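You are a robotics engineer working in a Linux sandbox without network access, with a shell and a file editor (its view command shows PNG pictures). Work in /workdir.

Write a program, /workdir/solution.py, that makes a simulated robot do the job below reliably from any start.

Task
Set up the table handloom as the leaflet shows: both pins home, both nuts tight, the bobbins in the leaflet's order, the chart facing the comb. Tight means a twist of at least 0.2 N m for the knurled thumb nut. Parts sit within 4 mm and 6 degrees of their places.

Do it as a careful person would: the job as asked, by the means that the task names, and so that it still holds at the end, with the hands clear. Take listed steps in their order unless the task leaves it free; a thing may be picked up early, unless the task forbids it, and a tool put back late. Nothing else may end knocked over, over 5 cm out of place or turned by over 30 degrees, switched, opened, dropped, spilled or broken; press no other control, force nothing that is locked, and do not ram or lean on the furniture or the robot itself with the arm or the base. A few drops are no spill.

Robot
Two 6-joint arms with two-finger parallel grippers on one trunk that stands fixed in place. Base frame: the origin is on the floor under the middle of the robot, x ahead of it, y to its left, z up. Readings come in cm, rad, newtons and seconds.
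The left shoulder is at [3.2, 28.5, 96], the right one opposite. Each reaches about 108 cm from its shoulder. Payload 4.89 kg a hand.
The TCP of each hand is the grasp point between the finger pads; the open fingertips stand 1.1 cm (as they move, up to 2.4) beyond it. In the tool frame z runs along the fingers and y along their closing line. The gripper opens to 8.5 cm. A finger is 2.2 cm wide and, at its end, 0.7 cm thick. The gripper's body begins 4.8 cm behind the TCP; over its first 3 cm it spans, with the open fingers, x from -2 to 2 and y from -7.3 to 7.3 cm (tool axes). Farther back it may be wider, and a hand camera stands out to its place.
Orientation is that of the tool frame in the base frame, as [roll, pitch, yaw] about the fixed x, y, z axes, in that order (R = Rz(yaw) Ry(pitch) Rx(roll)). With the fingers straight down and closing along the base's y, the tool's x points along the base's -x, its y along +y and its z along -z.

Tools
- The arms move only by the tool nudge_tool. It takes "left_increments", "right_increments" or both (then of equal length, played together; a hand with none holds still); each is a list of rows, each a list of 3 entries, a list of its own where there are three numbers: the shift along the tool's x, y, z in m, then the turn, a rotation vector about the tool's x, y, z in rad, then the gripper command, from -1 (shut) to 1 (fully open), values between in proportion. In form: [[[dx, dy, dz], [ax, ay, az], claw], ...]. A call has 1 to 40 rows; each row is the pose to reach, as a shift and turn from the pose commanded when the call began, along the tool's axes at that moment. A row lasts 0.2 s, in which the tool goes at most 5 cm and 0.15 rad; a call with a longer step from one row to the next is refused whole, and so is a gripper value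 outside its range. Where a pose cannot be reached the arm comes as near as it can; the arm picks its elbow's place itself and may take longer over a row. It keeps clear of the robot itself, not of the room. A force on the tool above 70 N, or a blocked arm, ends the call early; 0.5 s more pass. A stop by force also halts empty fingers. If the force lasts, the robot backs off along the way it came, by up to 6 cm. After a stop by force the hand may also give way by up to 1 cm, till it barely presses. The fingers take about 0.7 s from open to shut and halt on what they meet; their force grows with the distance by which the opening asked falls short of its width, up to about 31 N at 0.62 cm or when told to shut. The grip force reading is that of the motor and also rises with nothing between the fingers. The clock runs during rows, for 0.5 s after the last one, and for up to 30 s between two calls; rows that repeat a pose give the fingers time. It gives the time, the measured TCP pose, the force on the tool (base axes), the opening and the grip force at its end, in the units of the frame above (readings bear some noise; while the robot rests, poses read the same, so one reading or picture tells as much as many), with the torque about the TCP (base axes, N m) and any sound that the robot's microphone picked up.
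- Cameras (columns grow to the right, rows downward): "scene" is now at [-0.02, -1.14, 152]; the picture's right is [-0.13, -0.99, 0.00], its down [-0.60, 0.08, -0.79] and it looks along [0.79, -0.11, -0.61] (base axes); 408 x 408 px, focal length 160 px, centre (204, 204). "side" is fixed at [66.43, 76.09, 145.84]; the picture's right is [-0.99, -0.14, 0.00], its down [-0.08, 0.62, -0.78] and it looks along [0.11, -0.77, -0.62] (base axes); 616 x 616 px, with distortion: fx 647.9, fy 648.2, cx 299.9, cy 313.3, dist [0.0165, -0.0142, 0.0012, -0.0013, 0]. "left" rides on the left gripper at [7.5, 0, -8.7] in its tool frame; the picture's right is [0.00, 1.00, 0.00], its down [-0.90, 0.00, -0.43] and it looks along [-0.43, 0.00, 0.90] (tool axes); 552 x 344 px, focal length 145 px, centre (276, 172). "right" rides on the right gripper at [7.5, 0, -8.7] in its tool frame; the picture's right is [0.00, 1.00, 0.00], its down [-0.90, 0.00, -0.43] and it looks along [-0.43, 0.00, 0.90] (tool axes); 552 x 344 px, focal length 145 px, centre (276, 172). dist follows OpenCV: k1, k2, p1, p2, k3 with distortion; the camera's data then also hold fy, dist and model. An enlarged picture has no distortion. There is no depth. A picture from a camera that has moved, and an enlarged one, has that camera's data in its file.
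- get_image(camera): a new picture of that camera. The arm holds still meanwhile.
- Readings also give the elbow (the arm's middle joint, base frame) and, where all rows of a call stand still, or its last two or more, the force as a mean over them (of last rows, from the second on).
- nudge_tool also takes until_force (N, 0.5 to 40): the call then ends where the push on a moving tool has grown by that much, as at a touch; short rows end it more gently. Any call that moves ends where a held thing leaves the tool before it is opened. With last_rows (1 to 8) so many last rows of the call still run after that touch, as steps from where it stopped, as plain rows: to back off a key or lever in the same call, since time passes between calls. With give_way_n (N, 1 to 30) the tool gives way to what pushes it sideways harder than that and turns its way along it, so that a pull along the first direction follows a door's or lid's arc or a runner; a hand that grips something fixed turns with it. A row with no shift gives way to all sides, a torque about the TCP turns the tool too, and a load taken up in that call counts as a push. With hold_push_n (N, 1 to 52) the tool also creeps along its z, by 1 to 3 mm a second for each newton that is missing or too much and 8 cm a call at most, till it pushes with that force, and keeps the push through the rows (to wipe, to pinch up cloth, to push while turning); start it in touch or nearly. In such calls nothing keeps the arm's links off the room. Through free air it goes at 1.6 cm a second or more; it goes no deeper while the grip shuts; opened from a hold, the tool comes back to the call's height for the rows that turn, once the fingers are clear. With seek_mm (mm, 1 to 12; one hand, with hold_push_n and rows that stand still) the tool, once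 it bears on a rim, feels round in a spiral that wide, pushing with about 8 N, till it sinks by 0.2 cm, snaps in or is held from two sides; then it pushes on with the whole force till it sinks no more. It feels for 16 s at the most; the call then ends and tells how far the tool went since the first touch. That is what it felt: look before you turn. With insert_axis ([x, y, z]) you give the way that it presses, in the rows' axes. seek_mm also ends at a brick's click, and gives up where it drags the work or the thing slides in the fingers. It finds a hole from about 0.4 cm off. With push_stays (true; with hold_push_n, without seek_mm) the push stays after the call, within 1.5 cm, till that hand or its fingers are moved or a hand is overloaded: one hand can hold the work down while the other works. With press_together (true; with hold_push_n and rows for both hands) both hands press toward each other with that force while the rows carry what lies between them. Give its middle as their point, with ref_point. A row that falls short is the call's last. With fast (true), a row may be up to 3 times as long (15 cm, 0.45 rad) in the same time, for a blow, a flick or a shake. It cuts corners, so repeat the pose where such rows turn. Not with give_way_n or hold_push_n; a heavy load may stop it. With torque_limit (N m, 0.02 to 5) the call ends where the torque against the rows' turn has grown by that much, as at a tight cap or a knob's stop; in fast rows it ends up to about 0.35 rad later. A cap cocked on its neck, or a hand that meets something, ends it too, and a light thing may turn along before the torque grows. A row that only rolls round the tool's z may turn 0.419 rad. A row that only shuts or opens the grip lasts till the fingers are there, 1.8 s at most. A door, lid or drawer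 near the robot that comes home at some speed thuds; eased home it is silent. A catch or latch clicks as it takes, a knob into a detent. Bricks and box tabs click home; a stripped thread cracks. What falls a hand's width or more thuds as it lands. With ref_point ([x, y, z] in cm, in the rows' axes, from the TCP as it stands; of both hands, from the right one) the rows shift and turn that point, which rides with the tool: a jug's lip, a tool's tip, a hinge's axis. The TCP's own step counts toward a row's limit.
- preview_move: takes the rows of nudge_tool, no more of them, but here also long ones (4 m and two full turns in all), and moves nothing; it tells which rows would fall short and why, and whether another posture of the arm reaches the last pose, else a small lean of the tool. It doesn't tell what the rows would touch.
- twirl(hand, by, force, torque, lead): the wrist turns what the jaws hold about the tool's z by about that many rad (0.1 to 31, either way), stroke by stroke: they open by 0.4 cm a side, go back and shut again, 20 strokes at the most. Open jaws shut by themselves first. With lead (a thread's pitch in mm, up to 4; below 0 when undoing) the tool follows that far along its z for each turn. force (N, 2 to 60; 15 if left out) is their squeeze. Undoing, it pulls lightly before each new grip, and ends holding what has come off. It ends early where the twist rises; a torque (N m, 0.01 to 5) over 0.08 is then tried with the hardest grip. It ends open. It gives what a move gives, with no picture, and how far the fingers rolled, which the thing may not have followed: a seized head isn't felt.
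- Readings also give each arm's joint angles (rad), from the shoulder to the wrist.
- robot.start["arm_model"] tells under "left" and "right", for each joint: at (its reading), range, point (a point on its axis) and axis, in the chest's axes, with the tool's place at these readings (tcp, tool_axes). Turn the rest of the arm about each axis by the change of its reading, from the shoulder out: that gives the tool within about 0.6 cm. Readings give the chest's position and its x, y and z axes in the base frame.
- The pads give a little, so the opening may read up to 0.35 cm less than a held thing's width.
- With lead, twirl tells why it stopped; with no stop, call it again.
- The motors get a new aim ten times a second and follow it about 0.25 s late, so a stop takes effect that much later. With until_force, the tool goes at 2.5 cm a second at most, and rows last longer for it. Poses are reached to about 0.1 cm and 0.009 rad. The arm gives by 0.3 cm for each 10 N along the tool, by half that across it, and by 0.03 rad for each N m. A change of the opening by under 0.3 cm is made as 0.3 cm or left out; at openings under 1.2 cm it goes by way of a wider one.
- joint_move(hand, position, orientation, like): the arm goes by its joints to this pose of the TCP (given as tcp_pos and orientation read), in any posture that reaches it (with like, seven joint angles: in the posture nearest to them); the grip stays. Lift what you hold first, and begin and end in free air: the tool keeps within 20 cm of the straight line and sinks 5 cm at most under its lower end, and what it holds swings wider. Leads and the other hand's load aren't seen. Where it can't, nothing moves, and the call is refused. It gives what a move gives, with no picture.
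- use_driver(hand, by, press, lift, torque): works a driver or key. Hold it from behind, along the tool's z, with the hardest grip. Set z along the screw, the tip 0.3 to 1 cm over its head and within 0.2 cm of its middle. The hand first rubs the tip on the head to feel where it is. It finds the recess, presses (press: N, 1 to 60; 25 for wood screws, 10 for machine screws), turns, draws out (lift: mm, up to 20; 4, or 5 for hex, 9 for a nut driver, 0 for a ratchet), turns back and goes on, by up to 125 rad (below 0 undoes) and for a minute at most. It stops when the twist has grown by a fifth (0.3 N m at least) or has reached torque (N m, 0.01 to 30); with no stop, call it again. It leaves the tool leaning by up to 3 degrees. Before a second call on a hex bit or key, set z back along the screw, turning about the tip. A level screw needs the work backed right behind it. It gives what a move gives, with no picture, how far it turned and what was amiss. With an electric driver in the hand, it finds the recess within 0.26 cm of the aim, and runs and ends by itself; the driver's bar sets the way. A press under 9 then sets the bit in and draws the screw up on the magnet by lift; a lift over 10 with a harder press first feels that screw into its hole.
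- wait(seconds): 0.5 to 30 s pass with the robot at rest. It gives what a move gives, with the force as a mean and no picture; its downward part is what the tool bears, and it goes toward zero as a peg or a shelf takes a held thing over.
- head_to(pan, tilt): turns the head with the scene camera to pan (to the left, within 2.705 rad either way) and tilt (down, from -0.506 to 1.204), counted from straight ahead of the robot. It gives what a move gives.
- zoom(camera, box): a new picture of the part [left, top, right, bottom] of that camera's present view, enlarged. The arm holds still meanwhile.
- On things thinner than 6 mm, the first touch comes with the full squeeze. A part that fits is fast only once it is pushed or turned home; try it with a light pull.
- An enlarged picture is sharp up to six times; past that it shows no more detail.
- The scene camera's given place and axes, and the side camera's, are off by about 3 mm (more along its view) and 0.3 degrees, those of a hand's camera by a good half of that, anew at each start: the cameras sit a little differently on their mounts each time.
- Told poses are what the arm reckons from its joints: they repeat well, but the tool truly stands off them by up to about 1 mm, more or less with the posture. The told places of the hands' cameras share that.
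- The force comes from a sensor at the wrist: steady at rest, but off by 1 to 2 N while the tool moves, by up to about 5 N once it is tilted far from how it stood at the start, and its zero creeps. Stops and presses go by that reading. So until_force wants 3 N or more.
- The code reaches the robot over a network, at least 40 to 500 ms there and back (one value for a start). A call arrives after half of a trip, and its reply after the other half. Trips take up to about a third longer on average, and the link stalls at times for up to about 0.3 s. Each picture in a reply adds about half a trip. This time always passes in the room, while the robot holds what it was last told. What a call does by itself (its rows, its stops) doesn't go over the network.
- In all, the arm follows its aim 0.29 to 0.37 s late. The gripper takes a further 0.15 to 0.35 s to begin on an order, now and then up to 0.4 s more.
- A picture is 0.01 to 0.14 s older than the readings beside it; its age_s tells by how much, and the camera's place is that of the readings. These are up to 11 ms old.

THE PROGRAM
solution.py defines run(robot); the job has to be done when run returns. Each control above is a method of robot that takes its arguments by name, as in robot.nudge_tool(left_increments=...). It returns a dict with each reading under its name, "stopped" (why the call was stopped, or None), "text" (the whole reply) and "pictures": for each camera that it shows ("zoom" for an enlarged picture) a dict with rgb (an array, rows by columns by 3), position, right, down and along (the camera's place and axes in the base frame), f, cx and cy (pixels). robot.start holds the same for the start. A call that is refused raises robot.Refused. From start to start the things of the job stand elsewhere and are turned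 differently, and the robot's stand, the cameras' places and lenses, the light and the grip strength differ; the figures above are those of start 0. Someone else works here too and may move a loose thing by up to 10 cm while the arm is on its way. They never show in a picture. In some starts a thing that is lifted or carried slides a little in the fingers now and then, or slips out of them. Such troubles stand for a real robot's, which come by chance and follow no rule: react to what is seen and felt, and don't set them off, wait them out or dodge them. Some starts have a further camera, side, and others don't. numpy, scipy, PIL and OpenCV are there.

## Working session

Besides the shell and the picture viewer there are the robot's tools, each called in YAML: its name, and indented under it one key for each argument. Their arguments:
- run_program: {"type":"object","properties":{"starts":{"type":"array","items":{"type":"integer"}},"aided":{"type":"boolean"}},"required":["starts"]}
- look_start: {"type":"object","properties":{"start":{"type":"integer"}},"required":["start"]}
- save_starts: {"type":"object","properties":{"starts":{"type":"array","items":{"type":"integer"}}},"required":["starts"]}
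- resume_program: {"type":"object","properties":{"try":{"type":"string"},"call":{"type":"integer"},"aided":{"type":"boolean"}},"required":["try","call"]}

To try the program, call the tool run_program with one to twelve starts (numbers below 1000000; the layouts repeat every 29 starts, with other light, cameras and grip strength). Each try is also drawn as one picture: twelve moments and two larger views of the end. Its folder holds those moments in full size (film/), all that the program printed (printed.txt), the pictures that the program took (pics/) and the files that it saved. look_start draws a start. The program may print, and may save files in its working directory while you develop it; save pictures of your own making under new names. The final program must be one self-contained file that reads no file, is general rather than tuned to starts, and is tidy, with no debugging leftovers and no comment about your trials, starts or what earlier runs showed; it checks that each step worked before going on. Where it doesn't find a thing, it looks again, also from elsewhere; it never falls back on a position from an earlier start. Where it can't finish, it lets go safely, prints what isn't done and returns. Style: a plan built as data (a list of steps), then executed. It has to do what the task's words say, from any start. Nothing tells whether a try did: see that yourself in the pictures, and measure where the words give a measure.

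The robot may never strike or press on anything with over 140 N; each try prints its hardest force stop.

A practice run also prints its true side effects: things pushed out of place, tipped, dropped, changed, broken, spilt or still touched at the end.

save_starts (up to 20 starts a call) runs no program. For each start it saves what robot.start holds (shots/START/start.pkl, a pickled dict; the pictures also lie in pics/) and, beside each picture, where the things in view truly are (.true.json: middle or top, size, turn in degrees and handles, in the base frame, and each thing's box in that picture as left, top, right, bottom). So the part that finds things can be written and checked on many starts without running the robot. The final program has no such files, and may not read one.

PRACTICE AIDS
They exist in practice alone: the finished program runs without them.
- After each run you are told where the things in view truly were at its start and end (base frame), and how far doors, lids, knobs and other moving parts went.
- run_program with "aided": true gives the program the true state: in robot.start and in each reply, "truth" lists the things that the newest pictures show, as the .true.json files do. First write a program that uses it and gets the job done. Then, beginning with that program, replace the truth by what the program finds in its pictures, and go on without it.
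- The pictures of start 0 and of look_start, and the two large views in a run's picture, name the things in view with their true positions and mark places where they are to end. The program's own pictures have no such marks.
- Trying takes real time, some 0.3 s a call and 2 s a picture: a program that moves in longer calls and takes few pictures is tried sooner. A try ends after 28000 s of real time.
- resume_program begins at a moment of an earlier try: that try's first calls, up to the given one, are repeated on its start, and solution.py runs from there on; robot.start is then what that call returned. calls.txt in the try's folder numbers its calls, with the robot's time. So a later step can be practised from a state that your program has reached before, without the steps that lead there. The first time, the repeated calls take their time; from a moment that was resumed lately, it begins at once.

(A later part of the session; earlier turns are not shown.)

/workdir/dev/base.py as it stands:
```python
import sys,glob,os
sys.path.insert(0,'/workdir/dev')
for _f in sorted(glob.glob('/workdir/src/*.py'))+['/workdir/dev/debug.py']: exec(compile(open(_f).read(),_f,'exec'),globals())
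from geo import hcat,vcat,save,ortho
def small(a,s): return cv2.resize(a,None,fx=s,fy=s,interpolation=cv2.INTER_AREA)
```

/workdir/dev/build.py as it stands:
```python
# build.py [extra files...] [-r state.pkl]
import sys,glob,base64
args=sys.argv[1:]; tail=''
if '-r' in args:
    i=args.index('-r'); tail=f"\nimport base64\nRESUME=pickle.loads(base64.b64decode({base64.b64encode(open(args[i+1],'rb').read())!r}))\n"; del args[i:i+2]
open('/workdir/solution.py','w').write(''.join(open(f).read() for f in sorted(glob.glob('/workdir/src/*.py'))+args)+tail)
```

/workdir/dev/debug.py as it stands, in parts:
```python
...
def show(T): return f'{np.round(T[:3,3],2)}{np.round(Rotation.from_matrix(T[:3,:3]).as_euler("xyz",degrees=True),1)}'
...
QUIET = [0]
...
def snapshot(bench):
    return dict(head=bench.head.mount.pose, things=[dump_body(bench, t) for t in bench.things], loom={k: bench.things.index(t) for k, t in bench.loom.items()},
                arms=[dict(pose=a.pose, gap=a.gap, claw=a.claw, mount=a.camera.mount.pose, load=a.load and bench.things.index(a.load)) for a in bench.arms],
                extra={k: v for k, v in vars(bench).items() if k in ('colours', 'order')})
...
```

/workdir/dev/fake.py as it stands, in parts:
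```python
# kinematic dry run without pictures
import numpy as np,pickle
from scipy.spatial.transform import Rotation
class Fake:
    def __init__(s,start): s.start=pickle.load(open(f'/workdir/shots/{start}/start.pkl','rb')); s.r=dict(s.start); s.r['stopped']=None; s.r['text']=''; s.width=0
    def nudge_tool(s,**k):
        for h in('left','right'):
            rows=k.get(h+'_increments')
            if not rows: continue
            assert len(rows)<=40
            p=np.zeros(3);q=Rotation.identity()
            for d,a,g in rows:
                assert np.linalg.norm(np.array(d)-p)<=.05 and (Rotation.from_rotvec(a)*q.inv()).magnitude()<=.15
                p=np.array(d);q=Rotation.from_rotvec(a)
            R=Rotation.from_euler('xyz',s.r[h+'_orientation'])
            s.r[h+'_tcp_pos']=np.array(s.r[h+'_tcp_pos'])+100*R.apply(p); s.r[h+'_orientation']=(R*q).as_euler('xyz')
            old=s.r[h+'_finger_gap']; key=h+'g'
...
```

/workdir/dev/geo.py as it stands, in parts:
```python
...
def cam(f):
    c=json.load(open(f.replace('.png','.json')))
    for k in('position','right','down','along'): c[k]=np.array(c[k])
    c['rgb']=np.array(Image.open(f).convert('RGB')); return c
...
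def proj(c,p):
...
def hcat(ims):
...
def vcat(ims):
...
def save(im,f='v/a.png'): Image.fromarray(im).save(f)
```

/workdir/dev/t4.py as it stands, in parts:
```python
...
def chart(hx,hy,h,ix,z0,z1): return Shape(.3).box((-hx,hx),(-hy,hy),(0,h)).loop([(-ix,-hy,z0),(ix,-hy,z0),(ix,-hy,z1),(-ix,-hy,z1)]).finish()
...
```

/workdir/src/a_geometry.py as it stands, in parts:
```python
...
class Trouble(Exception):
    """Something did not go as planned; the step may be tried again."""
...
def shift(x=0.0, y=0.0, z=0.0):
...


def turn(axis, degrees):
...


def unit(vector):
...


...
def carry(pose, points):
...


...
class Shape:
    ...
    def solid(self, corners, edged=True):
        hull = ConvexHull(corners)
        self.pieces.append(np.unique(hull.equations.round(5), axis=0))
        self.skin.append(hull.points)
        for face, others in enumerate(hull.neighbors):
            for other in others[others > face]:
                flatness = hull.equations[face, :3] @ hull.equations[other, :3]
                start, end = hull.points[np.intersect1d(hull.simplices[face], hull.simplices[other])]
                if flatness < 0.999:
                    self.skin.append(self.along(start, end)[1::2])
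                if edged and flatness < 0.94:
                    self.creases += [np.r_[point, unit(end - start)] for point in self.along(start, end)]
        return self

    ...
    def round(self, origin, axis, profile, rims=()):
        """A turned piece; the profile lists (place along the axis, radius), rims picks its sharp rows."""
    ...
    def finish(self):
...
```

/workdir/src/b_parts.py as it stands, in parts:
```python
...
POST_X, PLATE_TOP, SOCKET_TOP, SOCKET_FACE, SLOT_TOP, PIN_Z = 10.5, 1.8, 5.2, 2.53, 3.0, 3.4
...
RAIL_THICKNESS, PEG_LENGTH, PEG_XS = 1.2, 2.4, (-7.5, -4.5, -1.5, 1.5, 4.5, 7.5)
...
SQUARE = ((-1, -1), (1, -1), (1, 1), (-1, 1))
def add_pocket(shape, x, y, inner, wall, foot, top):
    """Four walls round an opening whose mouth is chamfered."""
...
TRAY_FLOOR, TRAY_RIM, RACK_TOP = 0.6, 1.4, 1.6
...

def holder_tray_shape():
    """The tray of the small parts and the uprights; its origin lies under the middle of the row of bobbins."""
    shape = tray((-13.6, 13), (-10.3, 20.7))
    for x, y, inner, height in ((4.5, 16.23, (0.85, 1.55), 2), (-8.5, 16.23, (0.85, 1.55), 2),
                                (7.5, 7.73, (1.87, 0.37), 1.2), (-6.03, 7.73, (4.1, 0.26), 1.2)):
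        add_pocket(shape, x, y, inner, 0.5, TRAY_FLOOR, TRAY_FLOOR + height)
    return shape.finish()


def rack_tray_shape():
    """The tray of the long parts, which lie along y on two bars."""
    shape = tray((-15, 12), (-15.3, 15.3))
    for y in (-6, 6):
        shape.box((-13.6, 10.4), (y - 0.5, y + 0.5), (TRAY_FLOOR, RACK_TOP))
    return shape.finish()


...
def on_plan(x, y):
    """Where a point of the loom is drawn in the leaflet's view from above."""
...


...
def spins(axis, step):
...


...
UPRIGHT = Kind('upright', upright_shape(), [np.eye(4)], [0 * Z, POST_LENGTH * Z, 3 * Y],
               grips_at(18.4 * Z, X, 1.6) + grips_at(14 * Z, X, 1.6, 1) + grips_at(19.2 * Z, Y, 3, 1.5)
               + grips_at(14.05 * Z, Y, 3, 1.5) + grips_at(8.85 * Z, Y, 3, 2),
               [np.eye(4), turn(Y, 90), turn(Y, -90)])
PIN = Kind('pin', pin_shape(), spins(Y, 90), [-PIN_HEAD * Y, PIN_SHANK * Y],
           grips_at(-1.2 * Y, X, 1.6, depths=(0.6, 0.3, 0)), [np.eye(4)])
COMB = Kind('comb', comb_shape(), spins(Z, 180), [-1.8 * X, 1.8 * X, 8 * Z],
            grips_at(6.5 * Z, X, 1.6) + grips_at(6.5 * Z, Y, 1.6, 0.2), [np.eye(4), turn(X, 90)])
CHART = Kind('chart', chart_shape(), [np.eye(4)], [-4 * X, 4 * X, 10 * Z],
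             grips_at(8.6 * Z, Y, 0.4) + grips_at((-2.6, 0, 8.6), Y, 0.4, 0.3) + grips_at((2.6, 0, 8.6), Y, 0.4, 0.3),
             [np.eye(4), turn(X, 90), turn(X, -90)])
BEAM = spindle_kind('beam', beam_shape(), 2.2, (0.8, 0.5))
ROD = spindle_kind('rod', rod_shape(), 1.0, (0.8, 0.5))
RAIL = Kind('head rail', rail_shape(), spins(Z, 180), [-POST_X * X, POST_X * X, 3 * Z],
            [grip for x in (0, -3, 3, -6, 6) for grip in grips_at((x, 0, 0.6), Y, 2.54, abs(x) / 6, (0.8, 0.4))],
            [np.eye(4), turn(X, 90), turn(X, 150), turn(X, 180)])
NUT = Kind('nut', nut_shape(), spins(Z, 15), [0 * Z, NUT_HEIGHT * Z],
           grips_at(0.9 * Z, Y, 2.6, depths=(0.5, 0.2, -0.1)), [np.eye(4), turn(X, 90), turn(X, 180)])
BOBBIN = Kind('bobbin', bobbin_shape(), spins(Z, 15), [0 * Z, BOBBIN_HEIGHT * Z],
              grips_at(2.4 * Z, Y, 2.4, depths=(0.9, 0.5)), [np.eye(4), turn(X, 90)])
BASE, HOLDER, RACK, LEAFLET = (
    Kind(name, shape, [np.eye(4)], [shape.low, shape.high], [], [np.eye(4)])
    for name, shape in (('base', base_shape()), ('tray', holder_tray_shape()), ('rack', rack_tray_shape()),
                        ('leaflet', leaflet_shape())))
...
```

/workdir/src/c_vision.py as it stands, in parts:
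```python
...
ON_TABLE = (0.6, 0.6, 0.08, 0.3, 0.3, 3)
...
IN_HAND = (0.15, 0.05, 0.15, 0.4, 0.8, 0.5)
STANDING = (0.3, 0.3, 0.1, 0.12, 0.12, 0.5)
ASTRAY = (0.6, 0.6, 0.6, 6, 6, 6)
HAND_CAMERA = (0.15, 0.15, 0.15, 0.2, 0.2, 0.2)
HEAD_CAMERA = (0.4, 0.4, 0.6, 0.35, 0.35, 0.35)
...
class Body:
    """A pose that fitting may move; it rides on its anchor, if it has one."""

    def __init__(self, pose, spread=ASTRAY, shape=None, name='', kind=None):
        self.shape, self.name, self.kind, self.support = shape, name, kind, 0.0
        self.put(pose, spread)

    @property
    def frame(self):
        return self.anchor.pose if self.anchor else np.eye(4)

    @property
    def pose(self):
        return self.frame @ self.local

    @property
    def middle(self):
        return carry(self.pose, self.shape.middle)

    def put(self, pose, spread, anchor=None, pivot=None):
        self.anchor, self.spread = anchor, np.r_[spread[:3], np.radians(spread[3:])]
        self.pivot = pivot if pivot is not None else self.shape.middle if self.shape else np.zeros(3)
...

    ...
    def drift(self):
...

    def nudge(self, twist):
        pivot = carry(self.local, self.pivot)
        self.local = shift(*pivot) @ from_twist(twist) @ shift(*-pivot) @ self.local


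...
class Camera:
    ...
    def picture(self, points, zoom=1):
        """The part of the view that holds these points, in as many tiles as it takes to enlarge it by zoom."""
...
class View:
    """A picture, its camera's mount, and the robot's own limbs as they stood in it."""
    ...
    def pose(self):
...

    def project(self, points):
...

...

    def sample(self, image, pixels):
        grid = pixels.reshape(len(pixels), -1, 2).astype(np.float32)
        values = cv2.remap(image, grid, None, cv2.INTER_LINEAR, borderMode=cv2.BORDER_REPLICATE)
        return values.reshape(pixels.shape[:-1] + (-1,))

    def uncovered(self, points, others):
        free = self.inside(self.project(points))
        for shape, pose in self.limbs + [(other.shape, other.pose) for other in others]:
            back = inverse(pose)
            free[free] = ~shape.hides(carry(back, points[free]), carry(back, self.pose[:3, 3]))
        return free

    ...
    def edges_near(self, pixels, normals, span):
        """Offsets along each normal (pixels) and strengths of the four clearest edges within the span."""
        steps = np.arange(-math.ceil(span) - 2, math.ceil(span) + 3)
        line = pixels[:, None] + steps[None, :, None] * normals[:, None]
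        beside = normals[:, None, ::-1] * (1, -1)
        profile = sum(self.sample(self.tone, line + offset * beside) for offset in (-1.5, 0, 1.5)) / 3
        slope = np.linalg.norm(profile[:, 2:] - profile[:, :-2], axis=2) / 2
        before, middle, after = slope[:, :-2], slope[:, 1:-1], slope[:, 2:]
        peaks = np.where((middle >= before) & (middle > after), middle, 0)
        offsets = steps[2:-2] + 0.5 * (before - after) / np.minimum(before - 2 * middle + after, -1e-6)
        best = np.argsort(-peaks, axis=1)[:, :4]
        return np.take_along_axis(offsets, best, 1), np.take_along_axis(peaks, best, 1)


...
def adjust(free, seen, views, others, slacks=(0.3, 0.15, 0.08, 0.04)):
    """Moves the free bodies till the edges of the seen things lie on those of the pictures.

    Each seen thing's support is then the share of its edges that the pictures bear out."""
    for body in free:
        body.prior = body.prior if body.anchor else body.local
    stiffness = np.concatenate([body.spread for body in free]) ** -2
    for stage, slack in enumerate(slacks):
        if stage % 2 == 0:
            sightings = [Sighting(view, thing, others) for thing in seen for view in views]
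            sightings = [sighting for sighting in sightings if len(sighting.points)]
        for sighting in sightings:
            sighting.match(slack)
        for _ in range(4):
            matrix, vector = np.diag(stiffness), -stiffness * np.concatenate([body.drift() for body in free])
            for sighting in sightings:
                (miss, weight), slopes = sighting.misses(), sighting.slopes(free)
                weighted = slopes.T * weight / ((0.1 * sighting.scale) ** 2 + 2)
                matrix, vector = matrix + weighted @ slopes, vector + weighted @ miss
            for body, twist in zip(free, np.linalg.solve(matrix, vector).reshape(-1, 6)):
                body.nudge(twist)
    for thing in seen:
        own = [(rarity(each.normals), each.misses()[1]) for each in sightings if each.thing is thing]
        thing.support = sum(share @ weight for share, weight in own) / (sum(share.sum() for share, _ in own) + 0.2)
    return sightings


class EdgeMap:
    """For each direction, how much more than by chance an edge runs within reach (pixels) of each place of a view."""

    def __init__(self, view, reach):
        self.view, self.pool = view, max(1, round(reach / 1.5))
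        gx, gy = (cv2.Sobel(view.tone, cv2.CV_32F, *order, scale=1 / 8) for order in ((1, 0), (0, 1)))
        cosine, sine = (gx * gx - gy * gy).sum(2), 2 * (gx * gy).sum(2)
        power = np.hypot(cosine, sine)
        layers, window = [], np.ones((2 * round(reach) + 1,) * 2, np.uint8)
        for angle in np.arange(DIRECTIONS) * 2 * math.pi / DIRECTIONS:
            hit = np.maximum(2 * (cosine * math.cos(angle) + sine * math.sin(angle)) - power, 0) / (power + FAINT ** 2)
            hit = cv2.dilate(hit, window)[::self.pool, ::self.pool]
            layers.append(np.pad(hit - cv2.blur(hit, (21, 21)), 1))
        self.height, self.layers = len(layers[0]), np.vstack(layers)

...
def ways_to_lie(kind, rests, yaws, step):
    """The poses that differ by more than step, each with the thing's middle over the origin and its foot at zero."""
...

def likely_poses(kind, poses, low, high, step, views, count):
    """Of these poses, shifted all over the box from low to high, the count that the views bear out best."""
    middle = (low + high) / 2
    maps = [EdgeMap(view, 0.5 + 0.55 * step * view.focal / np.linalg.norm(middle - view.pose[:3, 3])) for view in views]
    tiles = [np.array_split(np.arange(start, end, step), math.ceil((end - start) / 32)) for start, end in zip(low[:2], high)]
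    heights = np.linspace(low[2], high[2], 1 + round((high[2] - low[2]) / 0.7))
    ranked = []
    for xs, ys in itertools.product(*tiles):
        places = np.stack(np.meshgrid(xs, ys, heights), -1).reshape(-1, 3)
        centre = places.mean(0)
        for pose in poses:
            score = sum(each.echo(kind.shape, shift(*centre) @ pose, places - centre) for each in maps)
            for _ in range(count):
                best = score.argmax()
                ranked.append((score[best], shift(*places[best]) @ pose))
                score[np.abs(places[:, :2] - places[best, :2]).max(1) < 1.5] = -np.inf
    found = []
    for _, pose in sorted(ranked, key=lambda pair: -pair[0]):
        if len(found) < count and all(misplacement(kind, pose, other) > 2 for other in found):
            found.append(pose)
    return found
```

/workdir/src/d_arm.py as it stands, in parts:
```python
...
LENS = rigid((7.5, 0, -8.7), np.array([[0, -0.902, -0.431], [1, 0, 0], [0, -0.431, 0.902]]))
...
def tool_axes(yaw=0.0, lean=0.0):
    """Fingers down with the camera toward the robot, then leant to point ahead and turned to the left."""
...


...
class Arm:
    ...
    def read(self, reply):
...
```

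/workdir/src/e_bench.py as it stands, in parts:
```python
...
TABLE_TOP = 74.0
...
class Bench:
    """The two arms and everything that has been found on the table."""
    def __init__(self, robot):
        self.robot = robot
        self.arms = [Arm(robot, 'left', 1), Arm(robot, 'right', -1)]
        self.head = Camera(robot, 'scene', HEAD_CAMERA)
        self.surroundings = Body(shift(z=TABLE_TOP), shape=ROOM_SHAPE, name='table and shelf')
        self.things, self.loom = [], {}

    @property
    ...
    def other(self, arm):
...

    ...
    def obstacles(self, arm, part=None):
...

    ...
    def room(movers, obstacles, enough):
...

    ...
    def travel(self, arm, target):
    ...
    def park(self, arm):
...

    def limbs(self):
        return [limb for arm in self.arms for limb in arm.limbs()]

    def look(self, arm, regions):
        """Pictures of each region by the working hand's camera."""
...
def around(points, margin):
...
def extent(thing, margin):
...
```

View /workdir/v/a.png

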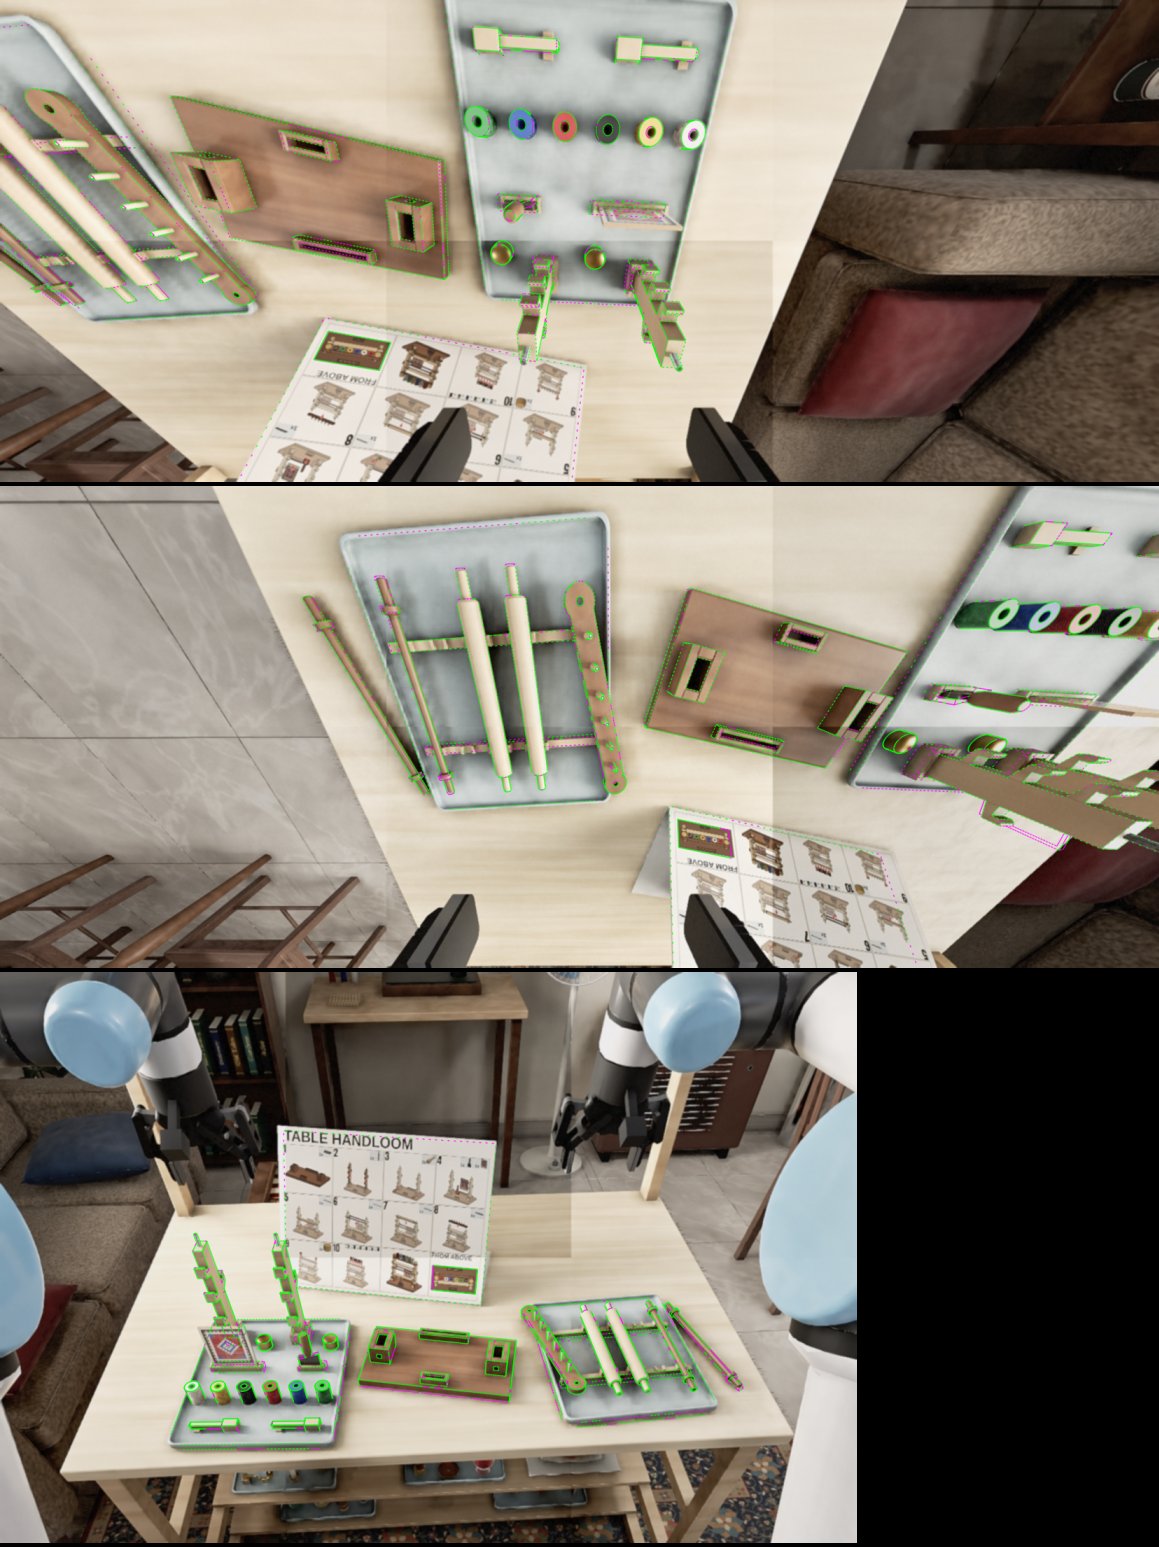

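```bash
cd /workdir; python3 - <<'E'
s=open('src/b_parts.py').read()
old=s[s.index('def holder_tray_shape'):s.index('def rack_tray_shape')]
new='''POCKETS = (('upright', 4.5, 16.23, (0.85, 1.55), 2), ('upright', -8.5, 16.23, (0.85, 1.55), 2),
           ('comb', 7.5, 7.73, (1.87, 0.37), 1.2), ('chart', -6.03, 7.73, (4.1, 0.26), 1.2))


def holder_tray_shape():
    """The tray of the small parts, with pockets for those that stand on end."""
    shape = tray((-13.6, 13), (-10.3, 20.7))
    for _, x, y, inner, height in POCKETS:
        add_pocket(shape, x, y, inner, 0.5, TRAY_FLOOR, TRAY_FLOOR + height)
    return shape.finish()


'''
s=s.replace(old,new)
open('src/b_parts.py','w').write(s)

s=open('src/c_vision.py').read()
s=s.replace('''STANDING = (0.3, 0.3, 0.1, 0.12, 0.12, 0.5)
''','''STANDING = (0.3, 0.3, 0.1, 0.12, 0.12, 0.5)
FLAT = (0.6, 0.6, 0.003, 0.01, 0.01, 3)
''')
s=s.replace('''    def nudge(self, twist):
''','''    def follow(self):
        """Lets the expected pose of a loose thing follow it along the table, at the same height and tilt."""
        x, y, _, _, _, yaw = self.drift()
        pivot = carry(self.prior, self.pivot)
        self.prior = shift(*pivot + (x, y, 0)) @ turn(Z, math.degrees(yaw)) @ shift(*-pivot) @ self.prior

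    def nudge(self, twist):
''')
s=s.replace('''    for body in free:
        body.prior = body.prior if body.anchor else body.local
''','''    for body in free:
        if body.shape and not body.anchor:
            body.follow()
''')
s=s.replace('''    def __init__(self, view, reach):
        self.view, self.pool = view, max(1, round(reach / 1.5))
        gx, gy = (cv2.Sobel(view.tone, cv2.CV_32F, *order, scale=1 / 8) for order in ((1, 0), (0, 1)))
        cosine, sine = (gx * gx - gy * gy).sum(2), 2 * (gx * gy).sum(2)
''','''    def __init__(self, view, reach, known):
        self.view, self.pool = view, max(1, round(reach / 1.5))
        unexplained = np.ones(view.tone.shape[:2], np.float32)
        for thing in known:
            cv2.fillConvexPoly(unexplained, cv2.convexHull(np.int32(view.project(carry(thing.pose, thing.shape.skin)))), 0.3)
        gx, gy = (cv2.Sobel(view.tone, cv2.CV_32F, *order, scale=1 / 8) for order in ((1, 0), (0, 1)))
        cosine, sine = (gx * gx - gy * gy).sum(2), 2 * (gx * gy).sum(2)
''')
s=s.replace('''            hit = cv2.dilate(hit, window)[::self.pool, ::self.pool]
            layers.append(np.pad(hit - cv2.blur(hit, (21, 21)), 1))
''','''            hit = cv2.dilate(hit, window)[::self.pool, ::self.pool]
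            layers.append(np.pad((hit - cv2.blur(hit, (21, 21))) * unexplained[::self.pool, ::self.pool], 1))
''')
s=s.replace('''def likely_poses(kind, poses, low, high, step, views, count):''','''def likely_poses(kind, poses, low, high, step, views, known, count):''')
s=s.replace('''    maps = [EdgeMap(view, 0.5 + 0.55 * step * view.focal / np.linalg.norm(middle - view.pose[:3, 3])) for view in views]
''','''    maps = [EdgeMap(view, 0.5 + 0.55 * step * view.focal / np.linalg.norm(middle - view.pose[:3, 3]), known)
            for view in views]
''')
open('src/c_vision.py','w').write(s)

s=open('src/e_bench.py').read()
s=s.replace('''        self.things, self.loom = [], {}
''','''        self.things, self.lost, self.loom, self.wanted = [], [], {}, None
''')
s=s.replace('''    @property
    def base(self):
        return self.loom['base']
''','''    @property
    def base(self):
        return self.loom['base']

    def all(self, kind):
        return [thing for thing in self.things if thing.kind is kind]
''')
s=s.replace('''    def limbs(self):
        return [limb''','''    def face(self, arm, point, yaw):
        """Brings the hand's camera over a point, as near as there is room."""
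        outward = np.cross(point - arm.root, Z)
        for distance, lean in itertools.product((14, 20, 26, 34), (0, 15, 30)):
            tool = shift(*point) @ turn(outward, lean) @ tool_axes(yaw) @ shift(-LENS[0, 3], 0, -distance)
            posture = arm.posture(tool)
            if posture and posture.elbow > 0.5 and self.room(arm.limbs(tool), self.obstacles(arm), 3) >= 3:
                return self.travel(arm, tool)
        raise Trouble(f'the {arm.name} hand finds no place to look from')

    def limbs(self):
        return [limb''')
open('src/e_bench.py','w').write(s)
E
cat > src/f_survey.py <<'E'


# ---------------------------------------------------------------- finding the kit and reading the leaflet

FIXTURES = (BASE, HOLDER, RACK, LEAFLET)
PARTS = ((UPRIGHT, 2, HOLDER), (CHART, 1, HOLDER), (COMB, 1, HOLDER), (BOBBIN, 6, HOLDER), (PIN, 2, HOLDER),
         (NUT, 2, HOLDER), (RAIL, 1, RACK), (BEAM, 2, RACK), (ROD, 2, RACK))
TABLE_LOW, TABLE_HIGH = np.array([55, -65, TABLE_TOP]), np.array([112, 60, TABLE_TOP])
OVERLOOKS = ((78, 27, 0, 10), (70, 38, -25, 20), (82, 18, 20, 15))
COARSE, WIDE = (0.6, 0.3, 0.15, 0.08), (0.8, 0.5, 0.3, 0.15, 0.08, 0.06)
SURE = 0.45


def overview(bench, x, y, yaw, lean):
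    """Pictures of the whole table from both hands, held high over it, and from the head."""
    for arm in bench.arms:
        bench.travel(arm, shift(x, y * arm.side, TABLE_TOP + 36) @ tool_axes(yaw * arm.side, lean))
    shots = [(arm.camera, 3, [(x, y * arm.side, TABLE_TOP) for x in (56, 102) for y in (-12, 62)]) for arm in bench.arms]
    shots.append((bench.head, 4, [(x, y, TABLE_TOP + z) for x, z in ((62, 0), (120, 26)) for y in (-52, 48)]))
    return [View(camera.picture(region, zoom), camera.mount, bench.limbs()) for camera, zoom, region in shots]


def fitted(bench, kind, poses, spread, views):
    """Things of a kind fitted from these first guesses, the best borne out first."""
    things = [Body(pose, spread, kind.shape, kind.name, kind) for pose in poses]
    for thing in things:
        adjust([thing], [thing], views, bench.things, COARSE)
    return sorted(things, key=lambda thing: 0.06 * (thing.pose[2, 2] < 0.9) - thing.support)


def find_fixtures(bench, views):
    """Finds the base, the trays and the leaflet, which all face the robot, and sets the head's camera by them."""
    for kind in FIXTURES:
        if not bench.all(kind):
            poses = ways_to_lie(kind, kind.rests, range(-125, -54), 1.0)
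            guesses = likely_poses(kind, poses, TABLE_LOW, TABLE_HIGH, 1.0, views, bench.things, 6)
            bench.things += fitted(bench, kind, guesses, FLAT, views)[:1]
    fixtures = [thing for kind in FIXTURES for thing in bench.all(kind)]
    adjust([bench.head.mount] + [thing for thing in fixtures if thing not in bench.loom.values()],
           fixtures, views, bench.things, WIDE)
    bench.things = [thing for thing in bench.things if thing not in fixtures or thing.support > 0.3]
    for base in bench.all(BASE):
        bench.loom['base'] = base


def guesses_for(bench, kind, tray, count, views):
    """Batches of poses in which a missing part may be, the likeliest batch first."""
    up = PLATE_TOP * Z
    boxes = [(thing.middle - 14, thing.middle + 14, 0 * Z, up) for thing in bench.lost if thing.kind is kind]
    for tray in bench.all(tray):
        if tray.kind is HOLDER:
            yield [tray.pose @ shift(x, y, TRAY_FLOOR) for name, x, y, *_ in POCKETS if name == kind.name], ON_TABLE
            boxes.append((tray.middle - 16, tray.middle + 16, TRAY_FLOOR * Z, TRAY_FLOOR * Z))
        else:
            boxes.append((tray.middle - (16, 32, 0), tray.middle + (16, 20, 0), 0 * Z, TRAY_RIM * Z))
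    step = 0.7 if kind.shape.reach > 10 else 0.45
    known = [thing for thing in bench.things if thing.kind not in (BASE, HOLDER, RACK)]
    for low, high, foot, top in boxes + [(TABLE_LOW, TABLE_HIGH, 0 * Z, up)]:
        low, high = (np.clip(corner, TABLE_LOW, TABLE_HIGH) for corner in (low, high))
        poses = ways_to_lie(kind, kind.rests, range(360), step)
        yield likely_poses(kind, poses, low + foot, high + top, step, views, known, count + 6), ASTRAY if any(top - foot) else ON_TABLE


def stands_free(bench, part):
    others = [(thing.shape, thing.pose) for thing in bench.things if thing.kind not in (HOLDER, RACK)]
    return bench.room([(part.shape, part.pose)], others, 0) > -0.25


def hue(view, points, others):
    """The colour that a view shows at those of the points that nothing covers: two tints and a lightness."""
    points = points[view.uncovered(points, others)]
    if len(points) < 8:
        return np.full(3, np.nan)
    red, green, blue = np.log(np.median(view.sample(view.tone, view.project(points)), axis=0))
    return np.array([red - green, green - blue, 0.4 * (red + green + blue) / 3])


def ring(radius):
    return [radius * carry(spin, X) for spin in spins(Z, 20)]


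def find_parts(bench, views):
    for kind, count, tray in PARTS:
        batches = guesses_for(bench, kind, tray, count, views)
        while len(bench.all(kind)) < count and (batch := next(batches, None)):
            for part in fitted(bench, kind, *batch, views):
                if len(bench.all(kind)) < count and part.support > SURE and stands_free(bench, part):
                    bench.things.append(part)
    for bobbin in bench.all(BOBBIN):
        if bobbin.colour is None:
            wool = carry(bobbin.pose, [point + height * Z for point in ring(0.8) for height in (1.5, 2.5, 3.5)])
            others = [thing for thing in bench.things if thing is not bobbin]
            bobbin.colour = np.nanmedian([hue(view, wool, others) for view in views], axis=0)


def read_leaflet(bench):
    """Reads the colours of the six bobbins, from left to right, off the leaflet's view from above."""
    leaflet, = bench.all(LEAFLET)
    panel = around(carry(leaflet.pose, [on_plan(14 * a, 8 * b) for a, b in SQUARE]), 0.8)
    others, readings = [thing for thing in bench.things if thing is not leaflet], []
    for camera in [arm.camera for arm in bench.arms] + [bench.head]:
        view, copy = View(camera.picture(panel), camera.mount, bench.limbs()), Body(leaflet.pose, STANDING, leaflet.shape)
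        adjust([copy], [copy], [view], others, COARSE)
        dots = [carry(copy.pose, [on_plan(peg + x, y) for x, y, _ in ring(0.85)]) for peg in PEG_XS]
        reading = np.array([hue(view, dot, others) for dot in dots])
        if copy.support > SURE and np.isfinite(reading).all():
            readings.append(reading)
    if readings:
        bench.wanted = np.median(readings, axis=0)


def bobbin_for(bench, peg):
    """The bobbin whose colour the leaflet shows on this peg."""
    bobbins = bench.all(BOBBIN)
    seen = np.array([bobbin.colour for bobbin in bobbins])
    unlike = (seen - seen.mean(0)) - (bench.wanted - bench.wanted.mean(0))[:, None]
    return dict(zip(*linear_sum_assignment((unlike ** 2).sum(2)))).get(peg)


def calibrate(bench, views):
    """Finds how the hands' cameras sit on their mounts, by looking at the base with the hands turned both ways."""
    views = list(views)
    for arm in bench.arms:
        bench.park(bench.other(arm))
        for yaw in (-70, 70):
            bench.face(arm, bench.base.middle, yaw)
            views += bench.look(arm, [extent(bench.base, 0.5)])
    seen = [thing for thing in bench.things if thing.kind not in (HOLDER, RACK, LEAFLET)]
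    adjust(seen + [bench.head.mount] + [arm.camera.mount for arm in bench.arms], seen, views, bench.things,
           (0.3, 0.2, 0.15, 0.08, 0.06, 0.04))
    bench.base.put(bench.base.pose, STANDING)


def missing(bench):
    counts = [(kind, 1) for kind in (BASE, LEAFLET)] + [(kind, count) for kind, count, _ in PARTS]
    return [kind.name for kind, count in counts if len(bench.all(kind)) < count]


def take_stock(bench):
    """Looks over the table, from one place after another, till nothing is missing."""
    for overlook in OVERLOOKS:
        views = overview(bench, *overlook)
        find_fixtures(bench, views)
        find_parts(bench, views)
        if bench.wanted is None and bench.all(LEAFLET):
            read_leaflet(bench)
        if not missing(bench) and bench.wanted is not None:
            break
    bench.lost = []
    return views
E
sed -i 's/        self.shape, self.name, self.kind, self.support = shape, name, kind, 0.0/        self.shape, self.name, self.kind, self.support, self.colour = shape, name, kind, 0.0, None/' src/c_vision.py
cat > dev/collect2.py <<'E'

class Recorder(Counted):
    def __init__(self, robot): super().__init__(robot); self.log=[]
    def __getattr__(self, name):
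        f=super().__getattr__(name)
        if name=='Refused': return f
        def call(**k):
            r=f(**k); q={a:b for a,b in r.items() if a not in('text','truth')}
            q['pictures']={c:dict(p,rgb=cv2.imencode('.png',np.asarray(p['rgb']))[1]) for c,p in (r.get('pictures') or {}).items()}
            self.log.append((name,k,q)); return r
        return call
def report(bench):
    print(' '.join(f'{t.name[:4]}{t.support:.2f}' for t in bench.things), 'missing', missing(bench))
    if bench.wanted is not None and bench.all(BOBBIN): print('order y', [round(bench.all(BOBBIN)[bobbin_for(bench,k)].middle[1]) for k in range(6)])
def run(robot):
    robot=Recorder(robot); QUIET[0]=1
    bench=Bench(robot)
    try:
        views=take_stock(bench); report(bench)
        calibrate(bench,views)
    except Exception: traceback.print_exc(file=__import__('sys').stdout)
    pickle.dump((robot.start,robot.log),open('log.pkl','wb')); pickle.dump(snapshot(bench),open('state.pkl','wb')); print('cpu',round(time.process_time()))
E
cat > dev/s2.py <<'E'
exec(open('/workdir/dev/base.py').read()); exec(open('/workdir/dev/collect2.py').read())
from fake import Fake
QUIET[0]=1
d=pickle.load(open(sys.argv[1],'rb')); f=Fake(0); f.start=d['start']; bench=Bench(f)
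for a in bench.arms: a.hand.local=d[a.name+' pose']
views=[View(dict(d[k],rgb=np.float32(d[k]['rgb'])),c.mount,bench.limbs()) for k,c in zip(('left','right','scene'),[a.camera for a in bench.arms]+[bench.head])]
find_fixtures(bench,views); print(time.process_time()); find_parts(bench,views); print(time.process_time())
for t in bench.things: print(t.name,round(t.support,2),show(t.pose),t.colour if t.colour is not None else '')
E
for s in 116 117; do python3 dev/s2.py runs/015_start$s/survey.pkl; done
```

```text
9.792221355
27.89173397
base 0.57 [80.51 -7.09 73.95][  0.   -0.  -89.9] 
tray 0.5 [73.83 22.65 74.  ][ -0.   -0.  -94.6] 
rack 0.46 [ 80.5  -38.76  74.  ][  0.  -0. -85.] 
leaflet 0.7 [102.15   4.24  74.  ][   0.    -0.  -100.6] 
upright 0.58 [89.5  17.35 74.35][  0.1   0.  -94.5] 
upright 0.58 [90.45 30.24 74.36][  0.   -0.  -93.8] 
chart 0.69 [82.01 28.5  74.39][  0.8   0.1 -95.3] 
comb 0.52 [80.81 15.02 74.58][ -0.    0.  -95.2] 
bobbin 0.65 [73.33 16.49 74.45][ 0.1  0.  -0. ] [-0.22 -0.43  0.76]
bobbin 0.65 [72.96 12.08 74.45][ 0.1  0.  -0. ] [-0.34  0.26  0.87]
bobbin 0.63 [73.7  20.89 74.44][ 0.1 -0.  -0. ] [ 0.61 -0.04  0.75]
bobbin 0.57 [74.39 29.66 74.52][-0.   0.1 -0. ] [0.11 0.32 0.94]
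bobbin 0.57 [74.76 34.08 74.62][-0.  0.  0.] [0.01 0.03 1.03]
bobbin 0.53 [73.87 25.2  74.37][-0.  -0.1  0.1] [ 0.03 -0.04  0.61]
pin 0.62 [67.99 28.52 75.39][ 0.1 -0.  -4.6] 
pin 0.59 [66.87 15.05 75.46][-0.2  1.1 -4.8] 
nut 0.72 [87.78 24.02 76.26][180.   -0.1  -0. ] 
nut 0.65 [86.65 11.67 74.58][0.  0.1 0. ] 
head rail 0.72 [ 85.05 -28.64  75.82][-0.3 -0.2  1.4] 
beam 0.71 [ 80.12 -33.87  76.91][-1.7 -0.4  5.1] 
beam 0.65 [ 80.52 -38.77  76.97][ 0.4 -0.3  5.2] 
rod 0.67 [ 88.47 -48.84  76.29][-0.6 -0.2 20.9] 
rod 0.65 [ 80.9  -43.24  76.37][-3.9  0.1  4.8] 
9.631915683
24.712433816
base 0.57 [86.3  -1.92 73.95][ -0.   -0.  -86.4] 
tray 0.48 [80.41 27.33 74.  ][ -0.   -0.  -87.9] 
rack 0.53 [ 82.86 -33.64  74.  ][  0.   -0.  -93.2] 
upright 0.62 [97.13 23.78 74.51][ -0.2   0.  -88.1] 
upright 0.6 [96.85 36.89 74.48][ -0.1   0.1 -88.1] 
chart 0.6 [88.15 34.02 74.56][  0.2  -0.1 -90.4] 
comb 0.59 [88.68 20.54 74.4 ][ -0.   -0.1 -89.3] 
bobbin 0.67 [80.72 25.62 74.47][ 0.  -0.  -0.1] [ 0.68 -0.06  0.77]
bobbin 0.66 [80.6  30.05 74.46][ 0.1  0.  -2.9] [ 0.04 -0.06  0.66]
bobbin 0.65 [80.95 16.81 74.46][ 0.1  0.  -0. ] [-0.34  0.26  0.85]
bobbin 0.64 [80.85 21.22 74.46][ 0. -0.  0.] [-0.19 -0.39  0.83]
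bobbin 0.64 [80.5  34.49 74.45][0.1 0.  0. ] [0.1  0.33 0.93]
bobbin 0.63 [80.38 38.89 74.46][0.1 0.  0. ] [0.02 0.02 1.02]
pin 0.63 [74.27 32.65 75.14][-0.1 -0.1  1.2] 
pin 0.61 [74.59 19.14 75.21][-0.1 -0.1  1.3] 
nut 0.69 [94.74 17.79 76.2 ][-180.   -0.    0.] 
nut 0.66 [94.44 30.31 76.18][-180.   -0.   -0.] 
head rail 0.61 [ 87.26 -22.8   75.22][-1.5  0.1 11.2] 
beam 0.62 [ 81.9  -50.71  74.43][-1.  -0.1  1.3] 
beam 0.6 [ 83.09 -33.89  76.17][  5.8   0.1 176.8] 
rod 0.63 [ 82.84 -38.49  75.44][-11.3   0.3 177.1] 
rod 0.61 [ 82.85 -38.48  75.45][ -5.3   0.4 177.1] 
```

```bash
cd /workdir; python3 - <<'E'
s=open('src/a_geometry.py').read()
s=s.replace("        self.skin.append(hull.points)\n","        self.skin += [hull.points, hull.points.mean(0)]\n")
open('src/a_geometry.py','w').write(s)
E
cat > dev/s3.py <<'E'
exec(open('/workdir/dev/s2.py').read().split('find_fixtures(')[0])
kind=LEAFLET
poses = ways_to_lie(kind, kind.rests, range(-125, -54), 1.0)
g=likely_poses(kind, poses, TABLE_LOW, TABLE_HIGH, 1.0, views, bench.things, 6)
for p,t in zip(g,fitted(bench, kind, g, FLAT, views)): print(show(p),round(t.support,2),show(t.pose))
save(vcat([small(v.tone**2,.5).astype(np.uint8) for v in views]))
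E
python3 dev/s3.py runs/015_start117/survey.pkl
```

```text
[86.49 41.07 74.  ][  0.   0. -71.] 0.29 [ 90.19 -22.1   74.  ][  -0.    -0.  -101.9]
[65.01 -7.69 74.  ][  0.   0. -92.] 0.27 [93.15 35.52 74.  ][ -0.    0.  -91.5]
[ 90.17 -22.28  74.  ][   0.    0. -101.] 0.27 [86.21 41.02 74.  ][  0.   0. -71.]
[62.   32.84 74.  ][  0.   0. -89.] 0.26 [102.75  -3.74  74.  ][  0.    0.  -84.3]
[93.01 35.31 74.  ][  0.   0. -92.] 0.19 [62.26 33.42 74.  ][  0.    0.  -89.6]
[102.07  -4.1   74.  ][  0.   0. -83.] 0.18 [64.89 -7.95 74.  ][  0.   0. -92.]
```

View /workdir/v/a.png

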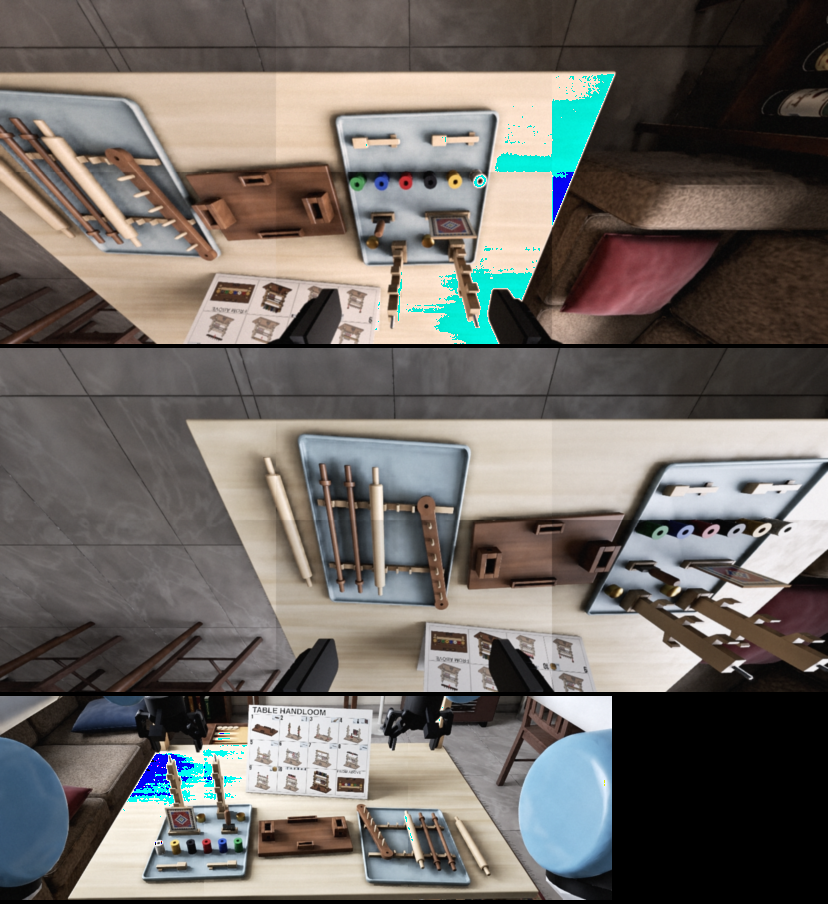

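```bash
cd /workdir; python3 - <<'E'
import sys,glob; sys.path.insert(0,'dev')
from geo import *
def best(P,n,files):
    out=[]
    for f in files:
        c=cam(f); uv=proj(c,P); h,w=c['rgb'].shape[:2]; d=np.array(P)-c['position']; s=c['f']/np.linalg.norm(d)
        if d@c['along']>0 and 1.5*s<uv[0]<w-1.5*s and 1.5*s<uv[1]<h-1.5*s: out.append((s,f,uv,c,np.degrees(np.arcsin(-d[2]/np.linalg.norm(d)))))
    return sorted(out,key=lambda t:-t[0])[:n]
ims=[]
fs=glob.glob('runs/005_start0/pics/*zoom.png')+glob.glob('runs/012_start0/pics/*zoom.png')
for P,n in(((87.7,24.1,75.5),4),((86.7,11.6,75.5),3),((80.5,3.47,98.5),3)):
  for s,f,uv,c,e in best(P,n,fs):
    r=2.2*s; M=np.float32([[120/r,0,120-uv[0]*120/r],[0,120/r,120-uv[1]*120/r]]); im=cv2.warpAffine(c['rgb'],M,(240,240),flags=cv2.INTER_CUBIC)
    im=(255*(im/255.)**.7).astype(np.uint8); cv2.putText(im,f'{s:.0f}px/cm el{e:.0f}',(2,12),0,.4,(255,255,0)); ims.append(im)
save(vcat([hcat(ims[:5]),hcat(ims[5:])]))
E
```

```text
(no output)
```

View /workdir/v/a.png

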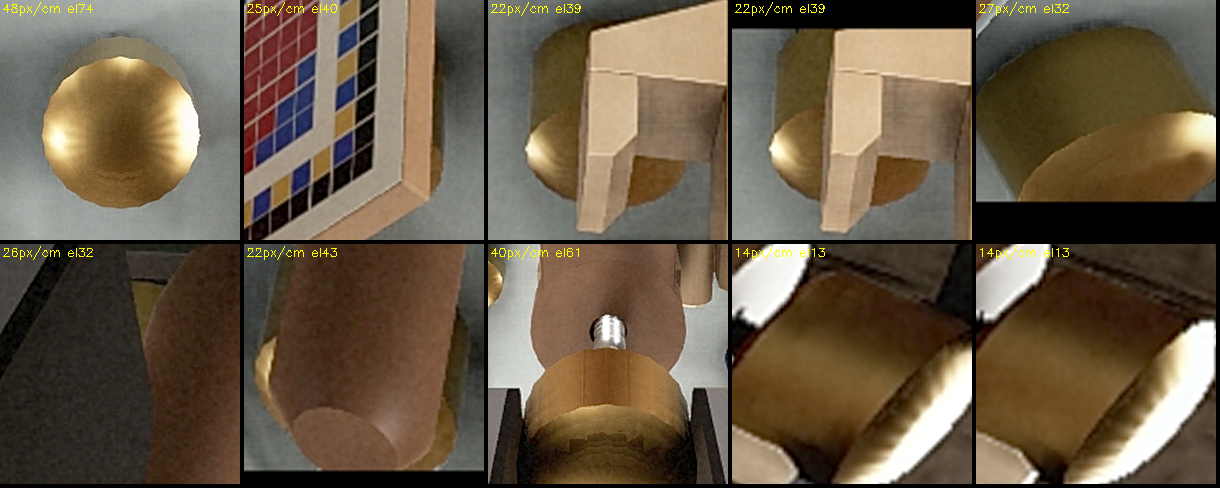

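```bash
cd /workdir; python3 - <<'E'
s=open('src/b_parts.py').read()
s=s.replace("[np.eye(4), turn(X, 90), turn(X, 180)])\nBOBBIN","[np.eye(4), turn(X, 90)])\nBOBBIN")
open('src/b_parts.py','w').write(s)
s=open('src/f_survey.py').read()
s=s.replace("np.array([112, 60, TABLE_TOP])","np.array([126, 60, TABLE_TOP])")
s=s.replace('''def find_parts(bench, views):
''','''def turn_print_out(chart, views):
    """Turns the chart's model round if the pictures show its print on the other side."""
    def facing(view):
        return unit(chart.middle - view.pose[:3, 3]) @ chart.pose[:3, 1]

    view = max(views, key=lambda each: abs(facing(each)))
    field = carry(chart.pose, [(x, 0, z) for x in np.arange(-2.5, 3, 0.5) for z in np.arange(3, 9, 0.5)])
    red, green, _ = np.log(view.sample(view.tone, view.project(field))[:, 0].T)
    if (np.std(red - green) > 0.1) != (facing(view) > 0):
        chart.put(chart.pose @ turn(Z, 180), ON_TABLE)


def find_parts(bench, views):
''')
s=s.replace('''                    bench.things.append(part)
    for bobbin in bench.all(BOBBIN):
        if bobbin.colour is None:
            wool = carry(bobbin.pose, [point + height * Z for point in ring(0.8) for height in (1.5, 2.5, 3.5)])
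            others = [thing for thing in bench.things if thing is not bobbin]
            bobbin.colour = np.nanmedian([hue(view, wool, others) for view in views], axis=0)
''','''                    if kind is CHART:
                        turn_print_out(part, views)
                    if kind is BOBBIN:
                        wool = carry(part.pose, [point + height * Z for point in ring(0.8) for height in (1.5, 2.5, 3.5)])
                        part.colour = np.nanmedian([hue(view, wool, bench.things) for view in views], axis=0)
                    bench.things.append(part)
''')
s=s.replace("red, green, blue = np.log(np.median(view.sample(view.tone, view.project(points)), axis=0))","red, green, blue = np.log(np.median(view.sample(view.tone, view.project(points)), axis=(0, 1)))")
open('src/f_survey.py','w').write(s)
s=open('src/c_vision.py').read()
print(s[s.index('    def sample'):s.index('    def uncovered')])
E
python3 dev/s2.py runs/015_start117/survey.pkl | cut -c1-90
```

```text
    def sample(self, image, pixels):
        grid = pixels.reshape(len(pixels), -1, 2).astype(np.float32)
        values = cv2.remap(image, grid, None, cv2.INTER_LINEAR, borderMode=cv2.BORDER_REPLICATE)
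        return values.reshape(pixels.shape[:-1] + (-1,))


10.97355746Traceback (most recent call last):
  File "/workdir/dev/s2.py", line 7, in <module>
    find_fixtures(bench,views); print(time.process_time()); find_parts(bench,views); print(time.process_time())
                                                            ~~~~~~~~~~^^^^^^^^^^^^^
  File "/workdir/src/f_survey.py", line 101, in find_parts
    turn_print_out(part, views)
    ~~~~~~~~~~~~~~^^^^^^^^^^^^^
  File "/workdir/src/f_survey.py", line 89, in turn_print_out
    red, green, _ = np.log(view.sample(view.tone, view.project(field))[:, 0].T)
    ^^^^^^^^^^^^^
ValueError: too many values to unpack (expected 3)
```

```bash
cd /workdir; python3 - <<'E'
s=open('src/f_survey.py').read()
s=s.replace("view.project(field))[:, 0].T)","view.project(field)).T)").replace("axis=(0, 1)))","axis=0))")
s=s.replace("view.sample(view.tone, ","view.sample(")
open('src/f_survey.py','w').write(s)
s=open('src/c_vision.py').read()
s=s.replace("def sample(self, image, pixels)","def sample(self, pixels)").replace("cv2.remap(image, grid","cv2.remap(self.tone, grid").replace("self.sample(self.tone, ","self.sample(")
open('src/c_vision.py','w').write(s)
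E
python3 dev/s2.py runs/015_start117/survey.pkl | cut -c1-90; python3 dev/build.py dev/debug.py dev/collect2.py
```

```text
10.897813092
20.426410807
base 0.57 [86.29 -1.93 73.95][ -0.   -0.  -86.4] 
tray 0.48 [80.35 27.31 74.  ][ -0.   -0.  -88.2] 
rack 0.53 [ 82.85 -33.66  74.  ][  0.   -0.  -93.2] 
leaflet 0.56 [106.73  -3.08  74.  ][  0.    0.  -96.4] 
upright 0.61 [97.12 23.74 74.51][ -0.2  -0.  -88.1] 
upright 0.59 [96.83 36.85 74.49][ -0.1   0.1 -88.1] 
chart 0.56 [88.13 34.01 74.42][  0.2   0.  -90.6] 
comb 0.58 [88.67 20.51 74.41][ -0.   -0.2 -89.4] 
bobbin 0.66 [80.72 25.61 74.47][ 0. -0.  0.] [ 0.64 -0.06  0.79]
bobbin 0.65 [80.6  30.03 74.47][ 0.1  0.  -2.1] [ 0.04 -0.05  0.64]
bobbin 0.64 [80.85 21.21 74.47][ 0. -0.  0.] [-0.19 -0.39  0.84]
bobbin 0.64 [80.95 16.8  74.47][ 0.1  0.  -0. ] [-0.31  0.26  0.85]
bobbin 0.63 [80.5  34.48 74.46][0.1 0.  0. ] [0.1  0.3  0.94]
bobbin 0.63 [80.36 38.85 74.48][0.1 0.1 0. ] [0.02 0.02 1.03]
pin 0.62 [74.27 32.63 75.14][-0.1 -0.1  1.2] 
pin 0.6 [74.59 19.13 75.21][-0.1 -0.1  1.3] 
nut 0.69 [94.73 17.76 74.41][ 0. -0.  0.] 
nut 0.66 [94.43 30.27 74.4 ][ 0. -0. -0.] 
head rail 0.62 [ 87.26 -22.81  75.21][-1.6  0.  11.2] 
beam 0.64 [ 81.91 -50.74  74.42][-0.9 -0.1  1.3] 
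beam 0.59 [ 83.1  -33.9   76.16][ -5.4   0.1 176.8] 
rod 0.64 [ 82.46 -42.25  76.3 ][  4.8   0.2 176.9] 
rod 0.62 [ 82.84 -38.51  75.43][ -9.7   0.3 177. ] 
```

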